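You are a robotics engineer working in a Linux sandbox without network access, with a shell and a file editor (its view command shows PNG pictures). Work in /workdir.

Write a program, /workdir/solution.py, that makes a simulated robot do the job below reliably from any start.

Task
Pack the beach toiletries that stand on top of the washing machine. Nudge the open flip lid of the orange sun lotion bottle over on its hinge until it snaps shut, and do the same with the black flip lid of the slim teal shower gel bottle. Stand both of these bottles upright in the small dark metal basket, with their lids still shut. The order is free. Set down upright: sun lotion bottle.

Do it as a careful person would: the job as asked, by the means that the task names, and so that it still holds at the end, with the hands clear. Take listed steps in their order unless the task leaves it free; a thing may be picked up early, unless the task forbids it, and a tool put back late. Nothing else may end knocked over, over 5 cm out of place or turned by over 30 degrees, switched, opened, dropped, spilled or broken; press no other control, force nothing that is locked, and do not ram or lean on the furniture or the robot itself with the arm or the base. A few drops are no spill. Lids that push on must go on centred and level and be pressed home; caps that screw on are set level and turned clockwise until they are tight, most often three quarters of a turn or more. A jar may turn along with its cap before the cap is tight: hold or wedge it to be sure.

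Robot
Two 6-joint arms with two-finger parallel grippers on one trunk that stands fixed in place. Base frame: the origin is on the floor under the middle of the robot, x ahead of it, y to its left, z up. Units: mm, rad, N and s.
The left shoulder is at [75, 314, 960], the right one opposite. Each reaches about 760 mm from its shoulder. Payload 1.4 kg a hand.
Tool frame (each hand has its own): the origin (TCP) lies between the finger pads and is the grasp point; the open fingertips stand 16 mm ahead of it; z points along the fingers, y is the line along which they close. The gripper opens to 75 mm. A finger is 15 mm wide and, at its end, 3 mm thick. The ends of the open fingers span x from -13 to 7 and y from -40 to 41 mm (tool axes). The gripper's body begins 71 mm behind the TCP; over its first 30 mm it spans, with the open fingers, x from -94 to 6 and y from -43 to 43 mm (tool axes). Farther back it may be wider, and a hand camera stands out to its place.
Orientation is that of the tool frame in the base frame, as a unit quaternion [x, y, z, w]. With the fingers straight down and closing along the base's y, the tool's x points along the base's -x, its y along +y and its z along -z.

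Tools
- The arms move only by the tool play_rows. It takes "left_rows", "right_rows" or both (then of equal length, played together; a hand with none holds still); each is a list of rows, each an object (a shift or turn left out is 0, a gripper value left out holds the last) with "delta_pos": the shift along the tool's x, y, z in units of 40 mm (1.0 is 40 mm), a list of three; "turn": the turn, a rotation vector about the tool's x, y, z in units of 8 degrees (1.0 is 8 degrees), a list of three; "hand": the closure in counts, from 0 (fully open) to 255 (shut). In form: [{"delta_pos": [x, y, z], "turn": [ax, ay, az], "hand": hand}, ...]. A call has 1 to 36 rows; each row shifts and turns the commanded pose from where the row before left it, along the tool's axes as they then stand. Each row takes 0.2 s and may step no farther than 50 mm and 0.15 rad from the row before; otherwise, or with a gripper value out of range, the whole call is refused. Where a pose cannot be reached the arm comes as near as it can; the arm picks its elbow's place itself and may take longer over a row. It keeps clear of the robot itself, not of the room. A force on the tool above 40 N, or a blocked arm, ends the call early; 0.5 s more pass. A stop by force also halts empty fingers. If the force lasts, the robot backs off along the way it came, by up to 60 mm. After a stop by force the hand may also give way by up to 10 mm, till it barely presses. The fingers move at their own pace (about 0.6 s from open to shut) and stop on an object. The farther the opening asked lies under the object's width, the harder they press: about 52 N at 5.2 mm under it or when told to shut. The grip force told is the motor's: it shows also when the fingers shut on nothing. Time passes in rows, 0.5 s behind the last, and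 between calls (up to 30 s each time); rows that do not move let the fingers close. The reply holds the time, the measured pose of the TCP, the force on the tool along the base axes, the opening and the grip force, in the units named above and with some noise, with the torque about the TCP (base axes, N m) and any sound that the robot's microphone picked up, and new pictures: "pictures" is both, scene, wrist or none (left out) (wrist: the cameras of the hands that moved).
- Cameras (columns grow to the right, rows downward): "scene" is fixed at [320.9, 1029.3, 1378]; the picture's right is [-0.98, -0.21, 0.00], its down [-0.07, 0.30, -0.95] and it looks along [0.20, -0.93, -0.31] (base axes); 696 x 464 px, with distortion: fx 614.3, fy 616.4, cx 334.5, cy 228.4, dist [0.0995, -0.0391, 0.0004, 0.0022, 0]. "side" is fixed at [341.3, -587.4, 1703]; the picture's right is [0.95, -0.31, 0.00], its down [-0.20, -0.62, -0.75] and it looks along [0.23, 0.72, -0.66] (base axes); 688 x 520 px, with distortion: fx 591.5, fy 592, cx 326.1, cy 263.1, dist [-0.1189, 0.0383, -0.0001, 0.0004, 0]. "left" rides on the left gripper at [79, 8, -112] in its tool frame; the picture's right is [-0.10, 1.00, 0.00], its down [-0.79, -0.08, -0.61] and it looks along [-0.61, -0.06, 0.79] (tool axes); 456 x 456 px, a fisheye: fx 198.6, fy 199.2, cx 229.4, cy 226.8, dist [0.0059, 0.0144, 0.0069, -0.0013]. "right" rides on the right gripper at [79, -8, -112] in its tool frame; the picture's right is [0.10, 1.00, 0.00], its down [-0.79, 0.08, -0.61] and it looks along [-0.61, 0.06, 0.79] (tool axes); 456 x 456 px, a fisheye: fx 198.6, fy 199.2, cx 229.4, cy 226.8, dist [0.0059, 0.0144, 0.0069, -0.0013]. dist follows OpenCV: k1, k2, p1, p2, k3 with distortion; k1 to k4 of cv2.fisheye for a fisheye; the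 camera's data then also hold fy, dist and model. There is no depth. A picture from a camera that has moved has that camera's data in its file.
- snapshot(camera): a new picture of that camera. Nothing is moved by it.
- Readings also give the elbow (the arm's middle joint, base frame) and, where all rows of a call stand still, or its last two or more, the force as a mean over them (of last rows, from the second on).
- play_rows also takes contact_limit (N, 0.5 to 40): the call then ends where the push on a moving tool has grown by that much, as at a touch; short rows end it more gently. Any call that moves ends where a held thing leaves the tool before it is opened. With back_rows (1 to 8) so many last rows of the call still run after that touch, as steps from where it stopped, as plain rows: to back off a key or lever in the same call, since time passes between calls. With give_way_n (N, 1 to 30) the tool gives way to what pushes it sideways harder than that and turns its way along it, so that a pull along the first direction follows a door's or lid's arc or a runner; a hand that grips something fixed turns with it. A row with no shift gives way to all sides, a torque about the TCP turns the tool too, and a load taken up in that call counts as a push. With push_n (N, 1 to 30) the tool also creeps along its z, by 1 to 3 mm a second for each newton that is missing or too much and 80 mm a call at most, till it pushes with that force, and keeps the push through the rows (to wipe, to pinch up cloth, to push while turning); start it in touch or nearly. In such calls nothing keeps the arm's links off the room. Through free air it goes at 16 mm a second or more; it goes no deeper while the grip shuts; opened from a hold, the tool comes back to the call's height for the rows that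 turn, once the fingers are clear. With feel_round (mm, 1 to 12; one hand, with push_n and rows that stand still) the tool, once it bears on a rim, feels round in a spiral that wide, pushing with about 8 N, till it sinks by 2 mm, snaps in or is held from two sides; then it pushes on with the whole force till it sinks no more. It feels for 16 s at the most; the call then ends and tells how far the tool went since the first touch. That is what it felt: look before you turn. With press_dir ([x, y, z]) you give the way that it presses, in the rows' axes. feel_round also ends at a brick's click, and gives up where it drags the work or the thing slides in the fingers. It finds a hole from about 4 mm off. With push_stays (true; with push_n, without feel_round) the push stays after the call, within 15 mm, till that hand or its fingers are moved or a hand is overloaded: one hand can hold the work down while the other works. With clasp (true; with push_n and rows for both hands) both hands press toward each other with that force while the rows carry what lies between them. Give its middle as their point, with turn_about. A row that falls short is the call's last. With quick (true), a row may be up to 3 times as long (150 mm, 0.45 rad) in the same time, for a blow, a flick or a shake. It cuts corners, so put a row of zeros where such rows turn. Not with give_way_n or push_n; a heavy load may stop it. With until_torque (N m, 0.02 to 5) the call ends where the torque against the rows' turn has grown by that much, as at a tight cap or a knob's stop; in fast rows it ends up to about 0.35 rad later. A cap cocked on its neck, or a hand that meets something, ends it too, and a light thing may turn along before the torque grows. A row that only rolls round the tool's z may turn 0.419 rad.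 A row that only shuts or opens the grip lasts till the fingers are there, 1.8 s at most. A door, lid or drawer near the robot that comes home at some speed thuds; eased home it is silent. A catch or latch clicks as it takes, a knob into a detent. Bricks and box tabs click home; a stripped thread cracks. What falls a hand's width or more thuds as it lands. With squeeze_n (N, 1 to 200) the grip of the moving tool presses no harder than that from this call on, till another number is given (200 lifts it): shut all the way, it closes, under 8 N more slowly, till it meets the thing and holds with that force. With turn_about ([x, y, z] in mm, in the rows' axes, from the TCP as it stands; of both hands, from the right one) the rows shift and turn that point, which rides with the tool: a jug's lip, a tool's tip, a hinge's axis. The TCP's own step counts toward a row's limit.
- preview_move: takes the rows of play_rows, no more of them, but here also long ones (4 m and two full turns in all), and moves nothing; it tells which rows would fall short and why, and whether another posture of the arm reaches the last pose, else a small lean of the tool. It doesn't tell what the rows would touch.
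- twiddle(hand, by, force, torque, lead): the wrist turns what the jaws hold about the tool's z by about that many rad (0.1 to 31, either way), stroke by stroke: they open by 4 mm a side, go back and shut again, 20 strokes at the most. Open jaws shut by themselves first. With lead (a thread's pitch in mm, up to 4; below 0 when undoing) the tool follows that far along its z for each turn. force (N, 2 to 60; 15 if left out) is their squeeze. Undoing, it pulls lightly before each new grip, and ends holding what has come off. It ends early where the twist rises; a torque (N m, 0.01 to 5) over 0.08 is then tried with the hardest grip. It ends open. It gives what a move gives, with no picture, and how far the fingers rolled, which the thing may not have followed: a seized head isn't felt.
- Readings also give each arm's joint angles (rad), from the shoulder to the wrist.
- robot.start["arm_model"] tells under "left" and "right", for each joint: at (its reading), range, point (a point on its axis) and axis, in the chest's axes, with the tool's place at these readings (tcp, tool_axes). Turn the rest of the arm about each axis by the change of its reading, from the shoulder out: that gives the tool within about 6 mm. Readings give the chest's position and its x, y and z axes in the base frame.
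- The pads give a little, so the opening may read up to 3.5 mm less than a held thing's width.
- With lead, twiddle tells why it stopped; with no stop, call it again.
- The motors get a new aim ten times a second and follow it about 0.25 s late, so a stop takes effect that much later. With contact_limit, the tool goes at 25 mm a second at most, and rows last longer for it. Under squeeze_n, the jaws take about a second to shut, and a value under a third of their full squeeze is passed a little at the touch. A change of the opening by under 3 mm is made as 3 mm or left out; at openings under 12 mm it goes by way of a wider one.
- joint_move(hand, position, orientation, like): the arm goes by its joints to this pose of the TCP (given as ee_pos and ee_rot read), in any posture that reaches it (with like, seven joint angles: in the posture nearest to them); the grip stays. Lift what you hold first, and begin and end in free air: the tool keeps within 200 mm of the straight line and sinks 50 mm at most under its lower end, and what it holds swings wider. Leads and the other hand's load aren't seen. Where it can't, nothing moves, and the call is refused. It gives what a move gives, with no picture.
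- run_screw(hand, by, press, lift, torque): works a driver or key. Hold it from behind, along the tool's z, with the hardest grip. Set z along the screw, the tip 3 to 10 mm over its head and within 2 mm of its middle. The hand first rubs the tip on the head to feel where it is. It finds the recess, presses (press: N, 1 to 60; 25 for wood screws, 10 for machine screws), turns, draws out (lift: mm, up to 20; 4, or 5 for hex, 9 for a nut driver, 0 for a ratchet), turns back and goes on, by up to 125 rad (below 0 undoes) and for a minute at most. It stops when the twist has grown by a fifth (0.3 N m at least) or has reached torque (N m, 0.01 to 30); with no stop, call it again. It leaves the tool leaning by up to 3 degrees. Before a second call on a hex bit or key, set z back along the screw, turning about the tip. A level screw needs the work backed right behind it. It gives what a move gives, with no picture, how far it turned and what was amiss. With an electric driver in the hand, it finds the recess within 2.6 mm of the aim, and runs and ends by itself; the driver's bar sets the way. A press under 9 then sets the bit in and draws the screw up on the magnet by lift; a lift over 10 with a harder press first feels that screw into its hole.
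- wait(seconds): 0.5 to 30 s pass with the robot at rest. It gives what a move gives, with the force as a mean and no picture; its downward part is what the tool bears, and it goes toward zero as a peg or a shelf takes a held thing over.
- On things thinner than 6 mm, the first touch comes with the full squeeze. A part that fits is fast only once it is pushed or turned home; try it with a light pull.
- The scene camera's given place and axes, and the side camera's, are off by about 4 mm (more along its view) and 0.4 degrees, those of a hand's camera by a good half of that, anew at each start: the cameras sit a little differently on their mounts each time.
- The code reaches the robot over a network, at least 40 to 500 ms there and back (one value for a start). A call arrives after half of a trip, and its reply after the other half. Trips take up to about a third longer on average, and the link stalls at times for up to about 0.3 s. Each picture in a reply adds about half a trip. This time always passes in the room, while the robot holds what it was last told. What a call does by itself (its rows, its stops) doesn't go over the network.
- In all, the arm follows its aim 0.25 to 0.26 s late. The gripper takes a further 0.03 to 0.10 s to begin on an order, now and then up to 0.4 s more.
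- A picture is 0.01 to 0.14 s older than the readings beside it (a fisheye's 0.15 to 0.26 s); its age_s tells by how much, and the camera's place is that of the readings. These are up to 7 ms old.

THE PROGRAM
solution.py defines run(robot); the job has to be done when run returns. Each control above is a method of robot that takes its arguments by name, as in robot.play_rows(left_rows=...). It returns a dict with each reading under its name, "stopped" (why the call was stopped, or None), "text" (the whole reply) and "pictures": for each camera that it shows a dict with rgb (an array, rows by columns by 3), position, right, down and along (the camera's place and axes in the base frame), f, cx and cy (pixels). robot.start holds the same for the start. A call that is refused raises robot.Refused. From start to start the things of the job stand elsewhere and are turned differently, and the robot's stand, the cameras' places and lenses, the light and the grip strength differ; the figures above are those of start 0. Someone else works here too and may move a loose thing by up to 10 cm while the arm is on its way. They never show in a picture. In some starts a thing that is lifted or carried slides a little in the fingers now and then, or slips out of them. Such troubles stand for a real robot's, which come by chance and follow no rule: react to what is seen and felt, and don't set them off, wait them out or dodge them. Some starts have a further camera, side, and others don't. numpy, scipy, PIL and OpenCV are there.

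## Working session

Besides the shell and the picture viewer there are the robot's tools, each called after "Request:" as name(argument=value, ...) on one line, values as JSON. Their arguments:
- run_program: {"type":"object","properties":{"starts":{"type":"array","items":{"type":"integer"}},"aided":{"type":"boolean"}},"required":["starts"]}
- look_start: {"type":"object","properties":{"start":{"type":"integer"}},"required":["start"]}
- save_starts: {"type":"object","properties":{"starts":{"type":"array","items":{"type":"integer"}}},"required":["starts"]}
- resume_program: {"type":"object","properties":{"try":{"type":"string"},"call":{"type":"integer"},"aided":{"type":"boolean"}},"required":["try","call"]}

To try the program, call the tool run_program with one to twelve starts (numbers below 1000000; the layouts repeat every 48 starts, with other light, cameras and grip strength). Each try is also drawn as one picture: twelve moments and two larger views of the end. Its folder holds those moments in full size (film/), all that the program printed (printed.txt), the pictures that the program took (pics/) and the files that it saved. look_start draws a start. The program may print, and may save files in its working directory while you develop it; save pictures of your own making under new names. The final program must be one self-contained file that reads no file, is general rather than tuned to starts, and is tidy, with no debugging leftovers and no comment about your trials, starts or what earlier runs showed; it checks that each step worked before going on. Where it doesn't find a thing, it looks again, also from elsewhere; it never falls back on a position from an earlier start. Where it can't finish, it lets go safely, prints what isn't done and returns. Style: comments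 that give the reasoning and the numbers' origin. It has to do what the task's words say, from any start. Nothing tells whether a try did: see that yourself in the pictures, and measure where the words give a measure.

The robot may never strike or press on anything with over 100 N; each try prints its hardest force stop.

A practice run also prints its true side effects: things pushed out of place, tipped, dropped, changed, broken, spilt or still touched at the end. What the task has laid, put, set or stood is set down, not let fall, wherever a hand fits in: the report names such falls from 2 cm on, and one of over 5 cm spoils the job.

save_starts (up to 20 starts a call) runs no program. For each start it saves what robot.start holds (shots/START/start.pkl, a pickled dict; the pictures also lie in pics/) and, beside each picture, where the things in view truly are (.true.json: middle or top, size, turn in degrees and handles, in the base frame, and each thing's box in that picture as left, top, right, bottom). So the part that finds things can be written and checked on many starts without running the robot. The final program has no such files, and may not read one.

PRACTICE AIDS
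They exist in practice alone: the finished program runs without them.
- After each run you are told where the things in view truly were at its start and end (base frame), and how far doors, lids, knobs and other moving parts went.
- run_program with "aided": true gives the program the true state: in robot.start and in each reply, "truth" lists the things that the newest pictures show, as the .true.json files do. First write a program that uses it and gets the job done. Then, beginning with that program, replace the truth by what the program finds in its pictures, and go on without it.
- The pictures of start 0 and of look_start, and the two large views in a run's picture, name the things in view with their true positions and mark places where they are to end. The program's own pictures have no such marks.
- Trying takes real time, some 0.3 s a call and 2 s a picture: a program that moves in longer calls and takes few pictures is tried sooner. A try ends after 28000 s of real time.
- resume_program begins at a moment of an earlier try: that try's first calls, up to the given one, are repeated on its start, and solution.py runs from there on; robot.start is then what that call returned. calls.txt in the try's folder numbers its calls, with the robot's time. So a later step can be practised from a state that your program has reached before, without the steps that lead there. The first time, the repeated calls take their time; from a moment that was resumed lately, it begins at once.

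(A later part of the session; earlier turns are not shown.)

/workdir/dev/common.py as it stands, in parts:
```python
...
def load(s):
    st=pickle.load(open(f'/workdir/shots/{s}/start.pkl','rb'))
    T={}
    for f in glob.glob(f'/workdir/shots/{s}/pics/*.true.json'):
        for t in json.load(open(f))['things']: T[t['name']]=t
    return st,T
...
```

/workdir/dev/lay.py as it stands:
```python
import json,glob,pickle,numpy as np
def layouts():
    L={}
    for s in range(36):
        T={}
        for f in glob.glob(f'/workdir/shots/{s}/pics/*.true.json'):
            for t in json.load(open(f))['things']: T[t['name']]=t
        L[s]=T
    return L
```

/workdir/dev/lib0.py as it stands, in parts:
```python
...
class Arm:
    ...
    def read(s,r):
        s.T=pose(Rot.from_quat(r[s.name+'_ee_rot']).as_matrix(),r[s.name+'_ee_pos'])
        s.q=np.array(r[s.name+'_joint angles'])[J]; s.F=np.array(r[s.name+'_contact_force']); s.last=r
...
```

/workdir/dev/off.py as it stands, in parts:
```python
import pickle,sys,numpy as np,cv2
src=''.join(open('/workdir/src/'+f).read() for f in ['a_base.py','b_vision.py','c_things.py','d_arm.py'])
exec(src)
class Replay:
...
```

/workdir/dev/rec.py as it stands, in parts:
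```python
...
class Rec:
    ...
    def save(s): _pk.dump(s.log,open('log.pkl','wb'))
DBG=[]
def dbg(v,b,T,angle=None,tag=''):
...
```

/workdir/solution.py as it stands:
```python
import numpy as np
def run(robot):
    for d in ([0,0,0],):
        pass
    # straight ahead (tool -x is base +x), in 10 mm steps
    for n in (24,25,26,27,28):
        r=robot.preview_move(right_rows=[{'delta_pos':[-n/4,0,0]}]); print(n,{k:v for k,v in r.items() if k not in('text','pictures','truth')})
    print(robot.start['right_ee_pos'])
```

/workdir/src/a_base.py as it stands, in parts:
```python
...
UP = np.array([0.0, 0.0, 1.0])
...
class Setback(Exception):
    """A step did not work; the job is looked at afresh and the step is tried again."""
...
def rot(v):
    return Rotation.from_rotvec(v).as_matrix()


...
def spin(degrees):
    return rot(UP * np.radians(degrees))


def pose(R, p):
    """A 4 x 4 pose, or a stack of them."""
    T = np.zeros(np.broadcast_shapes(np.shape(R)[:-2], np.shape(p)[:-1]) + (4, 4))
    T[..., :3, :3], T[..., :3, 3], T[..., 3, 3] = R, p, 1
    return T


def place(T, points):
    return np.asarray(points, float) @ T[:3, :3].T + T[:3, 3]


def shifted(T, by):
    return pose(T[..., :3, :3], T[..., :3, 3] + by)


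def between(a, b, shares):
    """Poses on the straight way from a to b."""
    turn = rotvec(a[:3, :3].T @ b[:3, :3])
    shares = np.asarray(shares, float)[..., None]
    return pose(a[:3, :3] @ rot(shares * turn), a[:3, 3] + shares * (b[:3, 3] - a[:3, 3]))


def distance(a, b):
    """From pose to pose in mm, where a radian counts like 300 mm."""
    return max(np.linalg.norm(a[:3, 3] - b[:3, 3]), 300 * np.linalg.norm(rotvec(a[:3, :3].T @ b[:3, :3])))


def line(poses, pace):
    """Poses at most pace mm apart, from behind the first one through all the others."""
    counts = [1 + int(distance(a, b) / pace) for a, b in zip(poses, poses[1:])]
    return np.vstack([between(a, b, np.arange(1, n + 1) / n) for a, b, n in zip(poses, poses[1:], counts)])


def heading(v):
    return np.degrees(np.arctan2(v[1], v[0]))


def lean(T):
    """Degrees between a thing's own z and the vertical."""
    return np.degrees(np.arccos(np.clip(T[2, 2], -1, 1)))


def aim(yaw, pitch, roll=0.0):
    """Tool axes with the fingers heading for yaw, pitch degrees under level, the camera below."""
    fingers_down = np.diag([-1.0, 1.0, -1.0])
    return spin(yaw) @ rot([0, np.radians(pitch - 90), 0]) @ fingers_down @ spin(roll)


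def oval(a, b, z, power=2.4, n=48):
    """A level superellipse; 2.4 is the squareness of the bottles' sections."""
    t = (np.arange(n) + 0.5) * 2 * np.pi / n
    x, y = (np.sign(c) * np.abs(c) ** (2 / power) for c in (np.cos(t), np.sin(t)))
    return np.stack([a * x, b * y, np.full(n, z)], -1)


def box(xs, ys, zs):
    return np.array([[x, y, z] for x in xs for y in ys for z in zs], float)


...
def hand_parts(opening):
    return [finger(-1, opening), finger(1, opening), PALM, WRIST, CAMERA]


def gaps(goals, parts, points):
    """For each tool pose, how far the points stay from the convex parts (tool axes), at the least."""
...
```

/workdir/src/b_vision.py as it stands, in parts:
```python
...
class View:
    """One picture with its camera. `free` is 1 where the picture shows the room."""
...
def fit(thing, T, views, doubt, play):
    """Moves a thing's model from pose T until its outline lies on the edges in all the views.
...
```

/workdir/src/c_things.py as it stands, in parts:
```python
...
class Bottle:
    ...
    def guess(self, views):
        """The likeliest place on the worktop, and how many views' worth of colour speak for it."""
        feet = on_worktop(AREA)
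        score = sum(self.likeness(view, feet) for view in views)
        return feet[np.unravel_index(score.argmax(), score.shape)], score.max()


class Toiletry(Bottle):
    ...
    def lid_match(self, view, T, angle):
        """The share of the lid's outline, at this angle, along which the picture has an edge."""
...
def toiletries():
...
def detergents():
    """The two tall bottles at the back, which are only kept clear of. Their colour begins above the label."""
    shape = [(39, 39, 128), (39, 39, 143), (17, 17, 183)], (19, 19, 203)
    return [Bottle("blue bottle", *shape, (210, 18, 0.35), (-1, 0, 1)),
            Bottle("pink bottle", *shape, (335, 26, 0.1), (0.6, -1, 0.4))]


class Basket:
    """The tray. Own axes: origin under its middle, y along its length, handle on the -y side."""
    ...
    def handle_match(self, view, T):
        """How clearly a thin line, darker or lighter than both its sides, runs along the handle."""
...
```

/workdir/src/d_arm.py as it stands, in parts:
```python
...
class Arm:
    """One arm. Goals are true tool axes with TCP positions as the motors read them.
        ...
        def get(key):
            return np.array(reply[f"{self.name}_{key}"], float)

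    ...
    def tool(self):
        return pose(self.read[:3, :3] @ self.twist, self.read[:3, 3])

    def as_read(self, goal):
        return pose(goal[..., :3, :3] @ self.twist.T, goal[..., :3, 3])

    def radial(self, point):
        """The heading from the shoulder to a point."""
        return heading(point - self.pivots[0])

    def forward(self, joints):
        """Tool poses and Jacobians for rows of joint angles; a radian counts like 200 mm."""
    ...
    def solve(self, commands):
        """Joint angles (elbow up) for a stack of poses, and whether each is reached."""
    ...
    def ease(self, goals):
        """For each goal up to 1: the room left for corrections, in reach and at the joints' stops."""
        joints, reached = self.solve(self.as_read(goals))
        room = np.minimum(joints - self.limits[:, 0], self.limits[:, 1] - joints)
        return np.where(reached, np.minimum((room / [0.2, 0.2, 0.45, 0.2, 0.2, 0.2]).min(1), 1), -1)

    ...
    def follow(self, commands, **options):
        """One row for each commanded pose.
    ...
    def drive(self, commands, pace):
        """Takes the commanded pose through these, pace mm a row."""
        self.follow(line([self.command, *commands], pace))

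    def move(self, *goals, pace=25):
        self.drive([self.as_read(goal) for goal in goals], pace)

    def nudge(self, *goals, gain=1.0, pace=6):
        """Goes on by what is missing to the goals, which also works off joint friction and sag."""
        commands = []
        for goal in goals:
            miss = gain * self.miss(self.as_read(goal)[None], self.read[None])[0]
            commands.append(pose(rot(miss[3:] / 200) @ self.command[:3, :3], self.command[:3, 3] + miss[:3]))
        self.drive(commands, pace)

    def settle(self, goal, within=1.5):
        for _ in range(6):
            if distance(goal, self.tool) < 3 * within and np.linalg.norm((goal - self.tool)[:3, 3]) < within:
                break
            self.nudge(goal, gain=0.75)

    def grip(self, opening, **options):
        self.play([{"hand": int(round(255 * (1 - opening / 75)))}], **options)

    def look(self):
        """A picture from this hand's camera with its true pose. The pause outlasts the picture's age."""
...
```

```bash
cd /workdir; python3 - <<'E'
d=open('src/d_arm.py').read()
i=d.index('    def nudge('); j=d.index('    def settle(')
d=d[:i]+'''    def nudge(self, *goals, gain=1.0, pace=6):
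        """Like move, but keeps the command as far ahead of the tool as it is now, against friction and sag."""
        lead = np.linalg.inv(self.read) @ self.command
        self.drive([between(self.read, self.as_read(goal), gain) @ lead for goal in goals], pace)

'''+d[j:]
open('src/d_arm.py','w').write(d)
E
cat > src/e_task.py <<'E'


# ------------------------------------------------------------------ the job

# Where the hands look from: x, y (to the hand's own side), z, yaw (inward) and pitch.
LOOKOUTS = [(400, 260, 1135, 20, 35), (430, 130, 1190, 5, 48), (420, 400, 1150, 38, 38)]
ROOMY = 20.0    # mm of clearance that count as plenty: about twice the error of a survey
CARRY = 52.0    # a carried bottle's foot clears the basket's rim by 17 mm


def back(goals, by):
    """Tool poses drawn back along their fingers."""
    return shifted(goals, -by * goals[..., :3, 2])


def upright(T):
    return pose(spin(heading(T[:3, 0])), T[:3, 3])


class Job:
    def __init__(self, robot):
        self.robot = robot
        self.arms = [Arm(robot, "left"), Arm(robot, "right")]
        self.bottles, self.basket, self.neighbours = toiletries(), Basket(), detergents()

    # -------------------------------------------------------------- looking

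    def survey(self):
        """Finds everything from both hands and the fixed cameras, from other places if need be."""
        for x, y, z, yaw, pitch in LOOKOUTS:
            for arm in self.arms:
                self.travel(arm, pose(aim(-yaw * arm.side, pitch), [x, y * arm.side, z]))
            views = [arm.look() for arm in self.arms]
            views += [View(self.robot.snapshot(camera=name)["pictures"][name])
                      for name in ("scene", "side") if name in self.robot.start["pictures"]]
            play = [8 if view.fisheye else 4 for view in views]
            for bottle in self.neighbours:
                foot, score = bottle.guess(views)
                bottle.T = None
                if score > 0.6:
                    bottle.T = fit(bottle, pose(np.eye(3), foot), views, [25, 25, 3, 0.3, 0.3, 0.3], play)[0]
            found = [self.find_basket(views, play)] + [self.find_bottle(b, views, play) for b in self.bottles]
            if all(found):
                return
        raise Setback("not everything is in sight")

    def find_basket(self, views, play):
        basket = self.basket
        guesses = basket.guesses(views)
        guesses = guesses[:3] + [guesses[0] @ pose(spin(90), [0, 0, 0])]
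        T, own, shares = max((fit(basket, G, views, [15, 15, 3, 0.3, 0.3, 20], play) for G in guesses),
                             key=lambda result: result[2].sum())
        turn = max((pose(spin(yaw), [0, 0, 0]) for yaw in (0, 180)),
                   key=lambda turn: sum(basket.handle_match(v, P @ turn) for v, P in zip(views[:2], own)))
        self.log("basket", basket, T @ turn, shares, views, [P @ turn for P in own])
        if shares[:2].max() < 0.4:
            return False
        basket.T = upright(T @ turn)
        basket.seen = {arm: P @ turn for arm, P in zip(self.arms, own)}
        return True

    def find_bottle(self, bottle, views, play):
        foot, _ = bottle.guess(views)
        T, own, shares = max((fit(bottle, pose(spin(yaw), foot), views, [15, 15, 3, 0.3, 0.3, 40], play)
                              for yaw in (0, 45, 90, 135)), key=lambda result: result[2].sum())
        turn = max((pose(spin(yaw), [0, 0, 0]) for yaw in (0, 180)),
                   key=lambda turn: sum(bottle.lid_match(v, P @ turn, 80) for v, P in zip(views, own)))
        self.log("survey", bottle, T @ turn, shares, views, [P @ turn for P in own])
        if shares[:2].max() < 0.35:
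            return False
        bottle.T = upright(T @ turn)
        return True

    def observe(self, arm, bottle, doubt):
        """Measures a standing bottle anew from the hand that is to touch it."""
        view = arm.look()
        T, _, shares = fit(bottle, bottle.T, [view], [doubt, doubt, doubt, 0.3, 0.3, 3], 0.1)
        self.log("observe", bottle, T, shares, [view], [T])
        if shares[0] < 0.3:
            raise Setback(f"the {bottle.name} is not where it was")
        bottle.T = upright(T)
        return view

    # -------------------------------------------------------------- planning

    def obstacles(self, but=None):
        things = [t for t in (self.basket, *self.bottles, *self.neighbours) if t is not but and t.T is not None]
        return np.vstack([np.zeros((1, 3))] + [place(thing.T, thing.skin) for thing in things])

    def margins(self, arm, goals, parts, but):
        """For each row of poses up to 1: the least room to spare, in reach and clearance."""
        flat = goals.reshape(-1, 4, 4)
        margins = np.minimum(arm.ease(flat), gaps(flat, parts, self.obstacles(but)) / ROOMY)
        return margins.reshape(goals.shape[:-2]).min(-1)

    def headings(self, arm, point, step):
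        """The right hand never comes from the right, where the tall laundry basket stands."""
        return arm.radial(point) + np.arange(-70, 71 if arm.side > 0 else 11, step)

    def travel(self, arm, goal, load=None, but=None):
        """Goes to a goal straight or by way of one more pose, whichever keeps best clear of things."""
        start, points = arm.tool, self.obstacles(but)
        parts = hand_parts(arm.opening) + ([] if load is None else [load])
        if distance(start, goal) < 30:
            return

        def costs(routes):
            ways = [line([start, *route], 18) for route in routes]
            every, ends = np.vstack(ways), np.cumsum([len(way) for way in ways])[:-1]
            tight = np.maximum(0, 1.3 * ROOMY - gaps(every, parts, points)) ** 2
            tight += 1e4 * (arm.ease(every) < 0.15)
            return [(part.sum(), 3 * len(part)) for part in np.split(tight, ends)]

        routes = [[goal]]
        if costs(routes)[0][0] > 0:
            detours = box((0, -50, -110) if load is None else (0, -35, 35), (0, -70, 70), (0, 70, 130))
            routes += [[shifted(via, by), goal] for via in between(start, goal, [0, 0.5, 1]) for by in detours]
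            corner = between(start, goal, 0.5)
            routes += [[pose(corner[:3, :3], [a[0, 3], b[1, 3], corner[2, 3]]), goal]
                       for a, b in ((start, goal), (goal, start))]
        route = routes[np.argmin(np.sum(costs(routes), 1))]
        if load is None:
            arm.move(*route)
        else:
            for step in line([start, *route], 60):
                arm.nudge(step, pace=15)

    # -------------------------------------------------------------- shutting a lid

    @staticmethod
    def over_lid(bottle, yaw, pad, y, z, slope):
        """The tool's pose with the pad at (0, y, z) from the cap's top, sloping up toward the lid's lip."""
        R = rot(-bottle.T[:3, 0] * np.radians(slope)) @ aim(yaw, 3)
        return pose(R, place(bottle.T, [0, y, bottle.height + z]) - R @ pad)

    @staticmethod
    def standoff(bottle, yaw):
        """Short of the bottle by more than its width, with all of it in view."""
        return pose(aim(yaw, 20), bottle.T[:3, 3] + spin(yaw) @ [-110, 0, bottle.height + 45])

    def plan_press(self, arm, bottle):
        """The heading and the spot under the fingers that give the weak wrist the shortest lever."""
        options = []
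        for pad, cost in ((np.array([7.0, 0, -28]), 0), (np.array([7.0, 0, -14]), 0.25)):
            yaws = self.headings(arm, bottle.T[:3, 3], 5)
            goals = np.array([[self.standoff(bottle, yaw)]
                              + [self.over_lid(bottle, yaw, pad, *spot)
                                 for spot in ((18, 55, 6), (18, 35, 6), (-12, 8, -3))] for yaw in yaws])
            margins = self.margins(arm, goals, hand_parts(0), bottle)
            levers = np.abs(arm.levers(arm.solve(arm.as_read(goals[:, -1]))[0], pad)[:, 3:]).max(1)
            options += [(2 * m - lever / 200 - cost, m, lever, yaw, pad)
                        for m, lever, yaw in zip(margins, levers, yaws)]
        return max(options, key=lambda option: option[0])[1:]

    def shut_lid(self, arm, bottle):
        """Folds the lid down with the flat underside of the shut fingers, then presses it home."""
        arm.grip(0)
        self.travel(arm, self.standoff(bottle, self.plan_press(arm, bottle)[2]))
        self.observe(arm, bottle, 12)
        margin, lever, yaw, pad = self.plan_press(arm, bottle)
        self.log("press plan", margin, lever, yaw - arm.radial(bottle.T[:3, 3]), pad[2])
        if margin < 0.2:
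            raise Setback(f"there is no room to shut the {bottle.name}")
        hover = self.over_lid(bottle, yaw, pad, 18, 55, 6)
        arm.move(hover, pace=15)
        arm.settle(hover, 3)
        self.observe(arm, bottle, 8)
        arm.settle(self.over_lid(bottle, yaw, pad, 18, 40, 6))
        arm.heard = ""
        try:
            # Down and toward the lip at 45 degrees, which turns the lid without pushing the bottle over.
            for share in np.linspace(0, 1, 8)[1:]:
                arm.nudge(self.over_lid(bottle, yaw, pad, 18 - 30 * share, 40 - 29 * share, 6 - 9 * share))
            self.press(arm, pad)
        finally:
            bottle.shut = "click" in arm.heard
            arm.nudge(shifted(arm.tool, 45 * UP), pace=9)
        self.observe(arm, bottle, 8)
        arm.move(self.standoff(bottle, yaw), pace=15)
        if not bottle.shut:
            raise Setback(f"the lid of the {bottle.name} did not click")

    def press(self, arm, pad):
        """Presses straight down, harder and harder, until the lid clicks.

        The joints are springs, so a force is a lead of each joint's aim. A wrist lead over 0.25 rad
        that lasts counts as a blocked arm; the firmer presses are therefore short ones, up to 0.52 rad.
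        """
        touch, unloaded = arm.read.copy(), arm.command.copy()
        aims = arm.solve(unloaded[None])[0]
        try:
            for force in (2, 2, 2, 1, 5, 9, 13, 17, 21, 26, 32):
                miss = arm.miss(touch[None], arm.read[None])[0]
                self.log("press", force, miss, aims[0] - arm.joints)
                if "click" in arm.heard:
                    break
                if np.linalg.norm(miss[:3]) > 12:
                    raise Setback("the fingers slid off the lid")
                miss[2] = 0
                aims = aims + 0.4 * np.linalg.solve(arm.forward(arm.joints[None])[1][0], miss)
                lead = force * arm.levers(arm.joints[None], pad) / arm.STIFFNESS
                if force <= 2:
                    aims = aims + lead
                    arm.drive(arm.forward(aims)[0], 10)
                else:
                    lead *= min(1, (0.52 - np.abs(aims - arm.joints).max()) / np.abs(lead).max())
                    arm.follow(arm.forward(aims + np.c_[[0.5, 1, 1, 1, 1, 0.5, 0, 0]] * lead)[0], quick=True)
        except Setback:
            if "click" not in arm.heard:   # the jolt of the snap may itself stop the arm
                raise
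        finally:
            arm.drive([unloaded], 12)

    # -------------------------------------------------------------- packing

    @staticmethod
    def grasp_pose(bottle, yaw, pitch):
        """The bottle's axis lies 6 mm behind the TCP, so that the fingertips reach round an oval."""
        return pose(aim(yaw, pitch), bottle.T[:3, 3] + spin(yaw) @ [6, 0, bottle.grip_height])

    def plan_place(self, arm, bottle, hold, opening):
        """The best margin and tool pose to stand a bottle, held at pose `hold`, in the basket."""
        basket = self.basket
        spots = place(basket.T, box(np.arange(-50, 51, 10), np.arange(-72, 73, 12), [basket.FLOOR]))
        in_hand = heading(hold[2, :2])   # the hand's heading in the bottle's axes
        turns = [spin(yaw - in_hand) for yaw in self.headings(arm, basket.T[:3, 3], 10)]
        stands = pose(np.array(turns)[:, None], spots).reshape(-1, 4, 4)
        room = gaps(stands, [bottle.hull], self.obstacles(bottle)) / (0.8 * ROOMY)
        stands, room = stands[room > 0.2], room[room > 0.2]
        if not len(stands):
            return -1, None
        goals = stands @ np.linalg.inv(hold)
        ways = np.stack([goals, back(goals, 35), back(goals, 70), shifted(goals, CARRY * UP)], 1)
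        margins = np.minimum(self.margins(arm, ways, hand_parts(opening), bottle), room)
        # The first bottle keeps to its own side, to leave room for the second.
        aside = arm.side * (stands[:, 1, 3] - basket.T[1, 3])
        first = not any(other.packed for other in self.bottles)
        straight = np.abs([heading(z) - arm.radial(p) for z, p in zip(goals[:, :3, 2], goals[:, :3, 3])])
        best = np.argmax(margins + 0.1 * room + first * np.minimum(aside, 55) / 90 - straight / 400)
        return margins[best], goals[best]

    def plan_grasp(self, arm, bottle):
        """The heading and pitch that take the bottle most nearly by its flat sides, with room to set it down."""
        options = []
        yaws = self.headings(arm, bottle.T[:3, 3], 5)
        askew = np.abs((yaws - heading(bottle.T[:3, 0]) + 90) % 180 - 90)
        for pitch, cost in ((20, 0), (8, 0.1)):
            goals = np.array([self.grasp_pose(bottle, yaw, pitch) for yaw in yaws])
            ways = np.stack([goals, back(goals, 60), back(goals, 120), shifted(goals, CARRY * UP)], 1)
            margins = self.margins(arm, ways, hand_parts(75), bottle)
            best = np.argmax(margins - askew / 150)
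            later = self.plan_place(arm, bottle, np.linalg.inv(goals[best]) @ bottle.T, 75)[0]
            margin = min(margins[best], later)
            options.append((margin - askew[best] / 150 - cost, margin, yaws[best], pitch, askew[best]))
        return max(options)[1:]

    def measure_hold(self, arm, bottle, hold, yaw_doubt):
        """Where the bottle is in the hand, and the picture that shows it."""
        view = arm.look()
        T, _, shares = fit(bottle, arm.tool @ hold, [view], [6, 6, 10, 2, 2, yaw_doubt], 0.1)
        self.log("hold", bottle, T, shares, [view], [T])
        if arm.opening < 15 or shares[0] < 0.25:
            raise Setback(f"the {bottle.name} is not in the hand")
        return np.linalg.inv(arm.tool) @ T, view

    def pack(self, arm, bottle):
        margin, yaw, pitch, askew = self.plan_grasp(arm, bottle)
        self.log("grasp plan", margin, yaw - arm.radial(bottle.T[:3, 3]), pitch, askew)
        if margin < 0.2:
            raise Setback(f"there is no room to take the {bottle.name}")
        arm.grip(75)
        self.travel(arm, back(self.grasp_pose(bottle, yaw, pitch), 120))
        self.observe(arm, bottle, 12)
        for short in (65, 0):
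            goal = back(self.grasp_pose(bottle, yaw, pitch), short)
            arm.nudge(between(arm.tool, goal, 0.5), pace=8)
            arm.nudge(goal, pace=8)
            arm.settle(goal)
            self.observe(arm, bottle, 6)
            arm.settle(back(self.grasp_pose(bottle, yaw, pitch), short))
        arm.grip(0, squeeze_n=30)
        self.log("gripped", arm.opening)
        hold, _ = self.measure_hold(arm, bottle, np.linalg.inv(arm.tool) @ bottle.T, 25)
        stand = upright(arm.tool @ hold)
        for height in (10, 25, CARRY):
            arm.nudge(shifted(stand, height * UP) @ np.linalg.inv(hold))
        arm.settle(shifted(stand, CARRY * UP) @ np.linalg.inv(hold), 3)
        hold, _ = self.measure_hold(arm, bottle, hold, 5)

        wide = min(75, arm.opening + 30)
        margin, goal = self.plan_place(arm, bottle, hold, wide)
        self.log("place plan", margin, goal)
        self.travel(arm, shifted(goal, (CARRY - self.basket.FLOOR) * UP), place(hold, bottle.hull), bottle)
        stand = goal @ hold
        hold, _ = self.measure_hold(arm, bottle, hold, 5)
        goal = stand @ np.linalg.inv(hold)
        arm.settle(shifted(goal, (CARRY - self.basket.FLOOR) * UP), 2)
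        for height in (36, 24, 14):
            arm.nudge(shifted(goal, height * UP))
        still = 0
        for _ in range(14):
            z = arm.read[2, 3]
            arm.nudge(pose(goal[:3, :3], [*goal[:2, 3], z - 5]), pace=3)
            still = still + 1 if z - arm.read[2, 3] < 1.5 else 0
            self.log("lower", arm.read[2, 3] - goal[2, 3], bottle)
            if still == 3:
                break
        bottle.T = upright(arm.tool @ hold)
        arm.grip(wide, squeeze_n=200)
        goal = arm.tool
        for short in (20, 45, 75):
            arm.nudge(back(goal, short), pace=8)
        bottle.packed = True
        self.observe(arm, bottle, 8)

    def work(self):
        for arm in self.arms:
            x, y, _ = arm.read[:3, 3]
            arm.move(pose(arm.tool[:3, :3], [min(x, 330), y / 2 + 150 * arm.side, 980]))
        self.survey()
        for arm, bottle in zip(self.arms, self.bottles):
            self.shut_lid(arm, bottle)
        self.survey()
        for arm, bottle in zip(self.arms, self.bottles):
            self.pack(arm, bottle)
            self.survey()
E
cat > dev/run1.py <<'E'

def wrap(a,m=360): return (a+m/2)%m-m/2
LID={'sun lotion bottle':'orange sun lotion bottle flip lid','shower gel bottle':'teal shower gel bottle flip lid'}
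LOGF=open('detail.txt','w')
def _log(self,tag,*a):
    R=self.robot; n=len(R.log)-1; r=lambda x,k=1: np.round(x,k).tolist()
    if tag in('basket','survey','observe','hold'):
        b,T,sh,views,own=a; t=R.truth.get(getattr(b,'name','top basket')); s=f'{tag} {getattr(b,"name","")[:3]} {r(T[:3,3],0)} sh {r(sh,2)}'
        if t:
            if tag=='basket': s+=f' err {r(T[:2,3]-t["top"][:2],0)} yaw {wrap(heading(T[:3,0])-t["yaw"]):.0f}'
            else: s+=f' err {r(place(T,[0,0,b.height/2])-t["centre"],0)} yaw {wrap(heading(T[:3,0])-t["yaw"]):.0f} lean {lean(T):.1f} true tilt {t["tilt"]} foot {t["foot_top_z"][0]} lid {R.truth.get(LID[b.name],{}).get("now")}'
        if tag in('observe','hold'):
            s+=f' dbg{len(DBG)} lidm {[round(float(b.lid_match(views[0],T@pose(spin(f),[0,0,0]),g)),2) for f,g in((0,80),(180,80),(0,8),(0,0))]}'; dbg(views[0],b,T,0 if b.shut else 80,f'{n} {tag} {sh[0]:.2f}')
    elif tag=='lower':
        t=R.truth.get(a[1].name); s=f'lower {a[0]:.1f}'+(f' foot {t["foot_top_z"][0]} tilt {t["tilt"]}' if t else '')
    elif tag=='place plan': s=f'{tag} {a[0]:.2f} '+('' if a[1] is None else f'{r(a[1][:3,3],0)} yaw {heading(a[1][:3,2]):.0f}')
    else: s=tag+' '+' '.join(x if isinstance(x,str) else str(r(x,2)) for x in a)
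    print(n,s,file=LOGF,flush=True)
    if 'plan' in tag: print(n,s)
Job.log=_log
def run(robot):
    robot=Rec(robot)
    try: Job(robot).work()
    except Setback as e: print('SETBACK',e)
    finally: robot.save()
E
cat src/[a-e]*.py dev/rec.py dev/run1.py > solution.py
sed -i "s/\['a_base.py','b_vision.py','c_things.py','d_arm.py'\]/['a_base.py','b_vision.py','c_things.py','d_arm.py','e_task.py']/" dev/off.py
cd dev; cat > t10.py <<'E'
from off import *
from lay import layouts
import time
L=layouts()
log=pickle.load(open('/workdir/runs/009_start0/log.pkl','rb'))
for s in (range(36) if len(sys.argv)<2 else map(int,sys.argv[1:])):
    t0=time.time()
    J=Job(Replay(log)); T=L[s]; d=np.array(T['washing machine program dial']['pivot'][:2])
    J.basket.T=pose(spin(T['top basket']['yaw']),[*T['top basket']['top'][:2],850])
    for b in J.bottles: b.T=pose(spin(T[b.name]['yaw']),[*T[b.name]['centre'][:2],850])
    for b,o in zip(J.neighbours,((287,165),(287,25))): b.T=pose(np.eye(3),[*(d+o),850])
    out=f'{s:2d}'
    for A,b in zip(J.arms,J.bottles):
        m,lv,yaw,pad=J.plan_press(A,b); out+=' | m%.1f l%3.0f o%3.0f p%d'%(m,lv,yaw-A.radial(b.T[:3,3]),pad[2])
    for A,b in zip(J.arms,J.bottles):
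        m,yaw,p,ask=J.plan_grasp(A,b); hold=np.linalg.inv(J.grasp_pose(b,yaw,p))@b.T
        m2,g=J.plan_place(A,b,hold,75)
        out+=' || m%.1f o%3.0f p%2d ask%2.0f'%(m,yaw-A.radial(b.T[:3,3]),p,ask)
        if g is not None:
            b.T=g@hold; b.packed=True; out+=' m%.1f %3.0f,%3.0f o%3.0f'%(m2,*(b.T-J.basket.T)[:2,3],heading(g[:3,2])-A.radial(g[:3,3]))
    print(out,'%.1fs'%(time.time()-t0))
E
python3 t10.py
```

```text
 0 | m1.0 l119 o 55 p-28 | m1.0 l155 o-45 p-28 || m0.2 o -5 p20 ask 1 m0.2   5, 63 o  4 || m1.0 o-40 p 8 ask 1 m1.0  -8,-51 o  3 1.9s
 1 | m1.0 l115 o-55 p-28 | m1.0 l127 o-55 p-28 || m0.4 o-55 p20 ask31 m0.4  -8, 74 o 44 || m1.0 o-55 p20 ask27 m1.0   2,-49 o -6 1.7s
 2 | m1.0 l148 o-45 p-28 | m1.0 l120 o-55 p-28 || m0.9 o  0 p20 ask 2 m0.9  46,  5 o-32 || m1.0 o-55 p20 ask29 m1.0  13,-50 o  4 1.6s
 3 | m1.0 l116 o 55 p-28 | m1.0 l120 o-55 p-28 || m1.0 o 60 p20 ask 8 m1.0 -48, 24 o 19 || m0.6 o 10 p20 ask55 m0.6 -44,-50 o  1 1.6s
 4 | m1.0 l120 o-55 p-28 | m1.0 l153 o-45 p-28 || m1.0 o  5 p20 ask 1 m1.0  42, 33 o 15 || m1.0 o-45 p20 ask41 m1.0  29,-46 o 15 1.5s
 5 | m1.0 l139 o 50 p-28 | m1.0 l115 o-55 p-28 || m0.2 o-50 p20 ask17 m0.2  13, 66 o 14 || m1.0 o-45 p20 ask 1 m1.0  22,-44 o -6 1.8s
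 6 | m1.0 l143 o-50 p-28 | m1.0 l147 o-45 p-28 || m1.0 o-50 p20 ask 1 m1.0 -23, 49 o  6 || m1.0 o-35 p20 ask 8 m1.0 -55,-15 o  8 1.5s
 7 | m1.0 l122 o-55 p-28 | m1.0 l132 o-50 p-28 || m1.0 o 30 p20 ask 2 m1.0   0, 57 o  6 || m0.6 o-10 p20 ask 2 m0.6  49,-40 o  5 1.6s
 8 | m1.0 l135 o 50 p-28 | m1.0 l203 o-15 p-28 || m1.0 o 25 p20 ask 2 m1.0 -41, 35 o 19 || m0.9 o 10 p20 ask42 m0.9  62,-13 o 14 1.6s
 9 | m1.0 l120 o-55 p-28 | m1.0 l188 o-25 p-28 || m1.0 o-50 p20 ask 0 m1.0  46, 28 o  6 || m0.8 o 10 p20 ask48 m0.8  14,-36 o  3 1.6s
10 | m1.0 l117 o-55 p-28 | m1.0 l141 o-50 p-28 || m1.0 o 15 p20 ask 1 m1.0  33, 42 o 25 || m0.8 o-55 p20 ask 8 m0.8  27,-38 o -6 1.5s
11 | m1.0 l119 o 55 p-28 | m1.0 l193 o-25 p-28 || m1.0 o 25 p20 ask 2 m1.0   3, 57 o  5 || m0.8 o-35 p20 ask31 m0.8 -44, 17 o -4 1.8s
12 | m1.0 l119 o-55 p-28 | m1.0 l138 o-50 p-28 || m1.0 o-60 p20 ask30 m1.0  29, 46 o 44 || m0.8 o 10 p20 ask55 m0.8  17,-27 o 13 1.5s
13 | m1.0 l205 o 15 p-28 | m1.0 l119 o-55 p-28 || m1.0 o-30 p20 ask45 m1.0 -29, 49 o  7 || m0.7 o 10 p 8 ask 7 m0.7 -21,-60 o -6 1.3s
14 | m1.0 l117 o-55 p-28 | m1.0 l116 o-55 p-28 || m0.9 o 10 p20 ask 1 m0.9  47, -2 o-31 || m1.0 o-55 p20 ask15 m1.0  12,-62 o  6 1.6s
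15 | m1.0 l115 o-55 p-28 | m1.0 l125 o-55 p-28 || m1.0 o-60 p20 ask27 m1.0 -31, 22 o 29 || m0.8 o 10 p20 ask 1 m0.8 -35,-52 o 13 1.5s
16 | m1.0 l120 o-55 p-28 | m1.0 l117 o-55 p-28 || m1.0 o 60 p20 ask 2 m1.0  32, 43 o 35 || m0.6 o 10 p20 ask44 m0.6 -57,-35 o  1 1.5s
17 | m1.0 l178 o-30 p-28 | m1.0 l121 o-55 p-28 || m0.3 o-45 p 8 ask24 m0.3 -47, 55 o  7 || m1.0 o 10 p20 ask23 m1.0   6,-48 o -6 2.0s
18 | m1.0 l118 o 55 p-28 | m1.0 l208 o -5 p-28 || m1.0 o 40 p20 ask29 m1.0  38, 27 o  7 || m0.6 o  0 p20 ask 1 m0.6 -59, 14 o  6 1.8s
19 | m1.0 l142 o-50 p-28 | m1.0 l121 o-55 p-28 || m1.0 o-45 p20 ask 2 m1.0  41, 35 o 15 || m0.8 o 10 p20 ask19 m0.8  18,-43 o-36 1.7s
20 | m1.0 l184 o 30 p-28 | m1.0 l118 o-55 p-28 || m1.0 o -5 p 8 ask 3 m1.0  20, 57 o -6 || m0.7 o  5 p20 ask 1 m0.7  -3,-67 o-44 1.6s
21 | m1.0 l135 o-50 p-28 | m1.0 l134 o-50 p-28 || m1.0 o-45 p20 ask30 m1.0 -30, 24 o 29 || m0.8 o-55 p20 ask37 m0.8 -39,-49 o 13 1.8s
22 | m1.0 l147 o-45 p-28 | m1.0 l154 o-45 p-28 || m1.0 o-35 p20 ask 1 m1.0 -35, 41 o  7 || m0.9 o  5 p20 ask 2 m0.9 -25,-39 o-18 1.7s
23 | m1.0 l182 o 35 p-14 | m1.0 l139 o-50 p-28 || m0.4 o-15 p20 ask56 m0.4  12, 62 o 54 || m1.0 o-55 p20 ask49 m1.0 -17,-31 o  2 1.9s
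24 | m1.0 l147 o-45 p-28 | m1.0 l134 o-50 p-28 || m1.0 o-30 p20 ask 2 m1.0 -31, 44 o -3 || m1.0 o-50 p 8 ask 4 m1.0 -51,-24 o  9 1.4s
25 | m1.0 l202 o 15 p-28 | m1.0 l155 o-45 p-28 || m1.0 o-15 p20 ask 2 m1.0   3, 57 o  5 || m0.7 o-45 p20 ask 3 m0.7  47,-43 o-14 1.6s
26 | m1.0 l121 o 55 p-28 | m1.0 l134 o-50 p-28 || m1.0 o-15 p20 ask 0 m1.0 -35, 41 o 18 || m0.9 o-40 p20 ask 2 m0.9 -49,-39 o -9 1.5s
27 | m1.0 l117 o 55 p-28 | m1.0 l124 o-55 p-28 || m1.0 o 60 p20 ask13 m1.0  -0, 49 o  6 || m0.7 o-45 p20 ask 2 m0.7  42,-52 o -4 1.3s
28 | m1.0 l122 o-55 p-28 | m1.0 l154 o-45 p-28 || m0.8 o 60 p20 ask16 m0.8  38, 38 o  5 || m0.9 o  5 p20 ask 2 m0.9  22,-41 o -6 1.4s
29 | m1.0 l117 o 55 p-28 | m1.0 l164 o-40 p-28 || m1.0 o-55 p20 ask 2 m1.0 -53, 11 o 51 || m0.6 o-45 p20 ask46 m0.6 -31,-60 o  4 1.7s
30 | m1.0 l122 o 55 p-28 | m1.0 l155 o-45 p-28 || m1.0 o-60 p20 ask17 m1.0  -7, 52 o -4 || m0.6 o-20 p20 ask 1 m0.6  13,-66 o-23 1.3s
31 | m1.0 l186 o-25 p-28 | m1.0 l203 o-15 p-28 || m0.6 o-20 p20 ask51 m0.6 -21, 56 o-54 || m1.0 o 10 p20 ask35 m1.0  -2,-52 o -6 1.5s
32 | m1.0 l140 o-50 p-28 | m1.0 l146 o-45 p-28 || m0.4 o 55 p20 ask31 m0.4  24, 50 o -4 || m0.7 o-20 p20 ask 0 m0.7  24,-40 o  4 1.4s
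33 | m1.0 l115 o-55 p-28 | m1.0 l123 o-55 p-28 || m1.0 o-25 p20 ask 1 m1.0  37, 39 o 25 || m0.8 o 10 p20 ask46 m0.8  11,-30 o 13 1.3s
34 | m1.0 l192 o 25 p-28 | m1.0 l126 o-55 p-28 || m1.0 o-10 p20 ask12 m1.0 -32, 44 o  8 || m0.9 o-55 p20 ask 8 m0.9 -28,-37 o  3 1.3s
35 | m1.0 l120 o 55 p-28 | m0.9 l226 o  0 p-14 || m1.0 o  0 p20 ask 2 m1.0 -45, 30 o 18 || m0.8 o 10 p20 ask69 m0.8 -51,-44 o 10 1.4s
```

```bash
cd /workdir; python3 - <<'E'
e=open('src/e_task.py').read()
e=e.replace('''def upright(T):''','''def worth(margin):
    """What a margin adds to a plan's merit: the last bit of room matters little, the first much."""
    return -2 * (1 - margin) ** 2


def upright(T):''')
e=e.replace("(2 * m - lever / 200 - cost,","(2 * worth(m) - lever / 200 - cost,")
e=e.replace("np.argmax(margins + 0.1 * room + first","np.argmax(worth(margins) + 0.1 * room + first")
e=e.replace("np.argmax(margins - askew / 150)","np.argmax(worth(margins) - askew / 150)")
e=e.replace("options.append((margin - askew[best]","options.append((worth(margin) - askew[best]")
open('src/e_task.py','w').write(e)
E
cat > mk.sh <<'E'
#!/bin/sh
cd /workdir; cat src/[a-z]*.py dev/rec.py dev/run1.py > solution.py; python3 -m py_compile solution.py
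E
chmod +x mk.sh; ./mk.sh; cd dev; python3 t10.py 0 1 5 17 23 32
```

```text
 0 | m1.0 l119 o 55 p-28 | m1.0 l155 o-45 p-28 || m0.9 o -5 p 8 ask 1 m0.9  12,-47 o 43 || m0.3 o-40 p 8 ask 1 m0.3 -53, 49 o  4 1.5s
 1 | m1.0 l115 o-55 p-28 | m1.0 l127 o-55 p-28 || m0.8 o-45 p 8 ask41 m0.8 -16,-34 o 43 || m0.6 o-55 p20 ask27 m0.6 -20, 64 o-16 1.4s
 5 | m1.0 l139 o 50 p-28 | m1.0 l115 o-55 p-28 || m0.9 o-55 p20 ask12 m0.9  45,-13 o-20 || m1.0 o-45 p20 ask 1 m1.0  -4,-63 o -5 1.7s
17 | m0.9 l169 o-35 p-28 | m1.0 l121 o-55 p-28 || m0.3 o-30 p20 ask39 m0.3 -19, 70 o 54 || m0.9 o 10 p20 ask23 m0.9   4,-36 o -7 1.8s
23 | m0.8 l174 o 35 p-28 | m1.0 l139 o-50 p-28 || m0.9 o-25 p 8 ask46 m0.9 -50,-27 o  5 || m0.5 o-55 p20 ask49 m0.5   3, 67 o-35 1.6s
32 | m1.0 l140 o-50 p-28 | m1.0 l146 o-45 p-28 || m0.4 o 50 p 8 ask36 m0.4  48, 50 o-15 || m0.8 o-20 p 8 ask 0 m0.8  48,-30 o-16 1.5s
```

Request:
run_program(starts=[3,1], aided=true)

```text
start 3: the program ran to its end; ended at 95 s after 50 calls; force stops 1, the hardest at 40 N; side effects: none; picture: runs/020_start3/film.png
truly, at the start (base frame, mm): orange sun lotion bottle flip lid middle [549.0, 301.0, 1016.0], turned to 80.0 degrees (shut 0.0, open 150.0); teal shower gel bottle flip lid middle [531.0, -118.0, 1036.0], turned to 80.0 degrees (shut 0.0, open 150.0); sun lotion bottle middle [562.0, 295.0, 926.0], turned 67.0 degrees; top basket top [587.0, 99.0, 854.0], turned 112.0 degrees; shower gel bottle middle [517.0, -117.0, 936.0], turned -93.0 degrees; tumble dryer water tank middle [548.0, -362.0, 768.0], slid to 0.0 (shut 0.0, open 200.0); washing machine start button middle [494.0, -175.0, 760.0], slid to -0.0 (shut 0.0, open 2.0); tumble dryer program dial middle [466.0, -545.0, 776.0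], turned to 0.0 degrees (shut 0.0, open 315.0); washing machine power button middle [494.0, -70.0, 760.0], slid to -0.0 (shut 0.0, open 2.0); washing machine soap drawer middle [577.0, 266.0, 770.0], slid to 0.0 (shut 0.0, open 200.0); washing machine program dial middle [486.0, 85.0, 776.0], turned to 0.0 degrees (shut 0.0, open 315.0); wire basket middle [587.0, 99.0, 902.0], turned 112.0 degrees; t-shirt middle [767.0, -504.0, 880.0], its own corners [[713.0, -349.0, 858.0], [829.0, -342.0, 855.0], [685.0, -449.0, 856.0], [851.0, -446.0, 861.0]], 26% lying open; tumble dryer power button middle [474.0, -700.0, 760.0], slid to -0.0 (shut 0.0, open 2.0)
truly, at the end (base frame, mm): orange sun lotion bottle flip lid middle [562.0, 294.0, 1006.0], turned to -0.0 degrees (shut 0.0, open 150.0); teal shower gel bottle flip lid middle [531.0, -118.0, 1036.0], turned to 80.0 degrees (shut 0.0, open 150.0); sun lotion bottle middle [561.0, 294.0, 926.0], turned 66.0 degrees; top basket top [587.0, 99.0, 854.0], turned 112.0 degrees; shower gel bottle middle [517.0, -117.0, 936.0], turned -93.0 degrees; wire basket middle [587.0, 99.0, 902.0], turned 112.0 degrees; laundry liquid bottle cap middle [780.0, 250.0, 1043.0], turned -90.0 degrees; washing machine soap drawer middle [577.0, 266.0, 770.0], slid to 0.0 (shut 0.0, open 200.0); fabric conditioner bottle cap middle [780.0, 110.0, 1043.0], turned -90.0 degrees; washing machine program dial middle [486.0, 85.0, 776.0], turned to 0.0 degrees (shut 0.0, open 315.0); laundry liquid bottle middle [780.0, 250.0, 950.0], turned -90.0 degrees; fabric conditioner bottle middle [780.0, 110.0, 950.0], turned -90.0 degrees; washing machine start button middle [494.0, -175.0, 760.0], slid to -0.0 (shut 0.0, open 2.0); tumble dryer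 water tank middle [548.0, -362.0, 768.0], slid to 0.0 (shut 0.0, open 200.0); measuring jug middle [850.0, -120.0, 922.0], turned -60.0 degrees
truly, parts that move: orange sun lotion bottle flip lid turns from 0 (shut) to 150 (open) degrees: 80 at the start, -0 to 80 on the way, -0 at the end; teal shower gel bottle flip lid turns from 0 (shut) to 150 (open) degrees: 80 at the start, 80 to 80 on the way, 80 at the end; tumble dryer water tank slides from 0 (shut) to 200 (open) mm: 0 at the start, 0 to 0 on the way, 0 at the end; washing machine start button slides from 0 (shut) to 2 (open) mm: -0 at the start, -0 to -0 on the way, -0 at the end; tumble dryer program dial turns from 0 (shut) to 315 (open) degrees: 0 at the start, 0 to 0 on the way, 0 at the end; washing machine power button slides from 0 (shut) to 2 (open) mm: -0 at the start, -0 to -0 on the way, -0 at the end; washing machine soap drawer slides from 0 (shut) to 200 (open) mm: 0 at the start, 0 to 0 on the way, 0 at the end; washing machine program dial turns from 0 (shut) to 315 (open) degrees: 0 at the start, 0 to 0 on the way, 0 at the end
14 press plan 1.0 115.45 55.0 -28.0
   [call 39 t=75.2] {'heard': 'click', 'stopped in row 3 (left hand)': 'the force on the tool passed its limit at 40 N (the readings are from after the stop); the commanded pose is now the measured one'} stopped in row 3 (left hand): the force on the tool passed its limit at 40 N (the readings are from after the stop); the commanded pose is now the measured one
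   [call 46 t=89.5] {'right hand out of reach, approached as far as the arm can': 'row 13 (row 13: the arm would meet the other arm; short by 14.0 mm and 0.07 rad)'} 
48 press plan 1.0 123.26 -55.0 -28.0
   [call 49 t=93.2] {'right hand out of reach, approached as far as the arm can': 'row 1 (row 1: the arm would meet the other arm; short by 13.0 mm and 0.017 rad)'} 
   [call 50 t=94.5] {'right hand out of reach, approached as far as the arm can': 'row 1 (row 1: the arm would meet the other arm; short by 6.0 mm and 0.017 rad)'} 
SETBACK the right arm cannot reach that far

start 1: the program ran to its end; ended at 244 s after 205 calls; force stops 0; side effects: none; picture: runs/020_start1/film.png
truly, at the start (base frame, mm): orange sun lotion bottle flip lid middle [507.0, 200.0, 1016.0], turned to 80.0 degrees (shut 0.0, open 150.0); teal shower gel bottle flip lid middle [627.0, -284.0, 1036.0], turned to 80.0 degrees (shut 0.0, open 150.0); sun lotion bottle middle [521.0, 198.0, 926.0], turned 82.0 degrees; top basket top [603.0, -1.0, 854.0], turned 171.0 degrees; shower gel bottle middle [613.0, -286.0, 936.0], turned -81.0 degrees; washing machine start button middle [494.0, -275.0, 760.0], slid to -0.0 (shut 0.0, open 2.0); washing machine power button middle [494.0, -170.0, 760.0], slid to -0.0 (shut 0.0, open 2.0); tumble dryer water tank middle [548.0, -462.0, 768.0], slid to 0.0 (shut 0.0, open 200.0); washing machine soap drawer middle [577.0, 166.0, 770.0], slid to 0.0 (shut 0.0, open 200.0); washing machine program dial middle [486.0, -15.0, 776.0], turned to 0.0 degrees (shut 0.0, open 315.0); wire basket middle [603.0, -1.0, 902.0], turned 171.0 degrees; tumble dryer program dial middle [466.0, -645.0, 776.0], turned to 0.0 degrees (shut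 0.0, open 315.0); laundry liquid bottle middle [780.0, 150.0, 950.0], turned -90.0 degrees; laundry liquid bottle cap middle [780.0, 150.0, 1043.0], turned -90.0 degrees
truly, at the end (base frame, mm): orange sun lotion bottle flip lid middle [635.0, 13.0, 1005.0], turned to -0.0 degrees (shut 0.0, open 150.0); teal shower gel bottle flip lid middle [594.0, 54.0, 1030.0], turned to -0.0 degrees (shut 0.0, open 150.0); sun lotion bottle middle [615.0, -8.0, 930.0], turned 152.0 degrees; top basket top [603.0, -1.0, 854.0], turned 171.0 degrees; shower gel bottle middle [593.0, 54.0, 940.0], turned 10.0 degrees; wire basket middle [603.0, -1.0, 902.0], turned 171.0 degrees; washing machine program dial middle [486.0, -15.0, 776.0], turned to 0.0 degrees (shut 0.0, open 315.0); fabric conditioner bottle cap middle [780.0, 10.0, 1043.0], turned -90.0 degrees; fabric conditioner bottle middle [780.0, 10.0, 950.0], turned -90.0 degrees; washing machine soap drawer middle [577.0, 166.0, 770.0], slid to 0.0 (shut 0.0, open 200.0); laundry liquid bottle cap middle [780.0, 150.0, 1043.0], turned -90.0 degrees; laundry liquid bottle middle [780.0, 150.0, 950.0], turned -90.0 degrees; washing machine power button middle [494.0, -170.0, 760.0], slid to -0.0 (shut 0.0, open 2.0); washing machine start button middle [494.0, -275.0, 760.0], slid to -0.0 (shut 0.0, open 2.0); measuring jug middle [850.0, -220.0, 922.0], turned -60.0 degrees
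truly, parts that move: orange sun lotion bottle flip lid turns from 0 (shut) to 150 (open) degrees: 80 at the start, -0 to 80 on the way, -0 at the end; teal shower gel bottle flip lid turns from 0 (shut) to 150 (open) degrees: 80 at the start, -0 to 80 on the way, -0 at the end; washing machine start button slides from 0 (shut) to 2 (open) mm: -0 at the start, -0 to -0 on the way, -0 at the end; washing machine power button slides from 0 (shut) to 2 (open) mm: -0 at the start, -0 to -0 on the way, -0 at the end; tumble dryer water tank slides from 0 (shut) to 200 (open) mm: 0 at the start, 0 to 0 on the way, 0 at the end; washing machine soap drawer slides from 0 (shut) to 200 (open) mm: 0 at the start, 0 to 0 on the way, 0 at the end; washing machine program dial turns from 0 (shut) to 315 (open) degrees: 0 at the start, 0 to 0 on the way, 0 at the end; tumble dryer program dial turns from 0 (shut) to 315 (open) degrees: 0 at the start, 0 to 0 on the way, 0 at the end
14 press plan 0.96 113.39 55.0 -28.0
   [call 38 t=55.5] {'heard': 'click'} 
47 press plan 1.0 132.03 -55.0 -28.0
   [call 68 t=91.5] {'heard': 'click'} 
81 grasp plan 0.76 -40.0 8 48.42
106 place plan 1.00 [598.0, -32.0, 963.0] yaw 12
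138 grasp plan 0.44 -60.0 20 23.31
174 place plan 0.68 [591.0, 58.0, 974.0] yaw 8
SETBACK the shower gel bottle is not where it was
```

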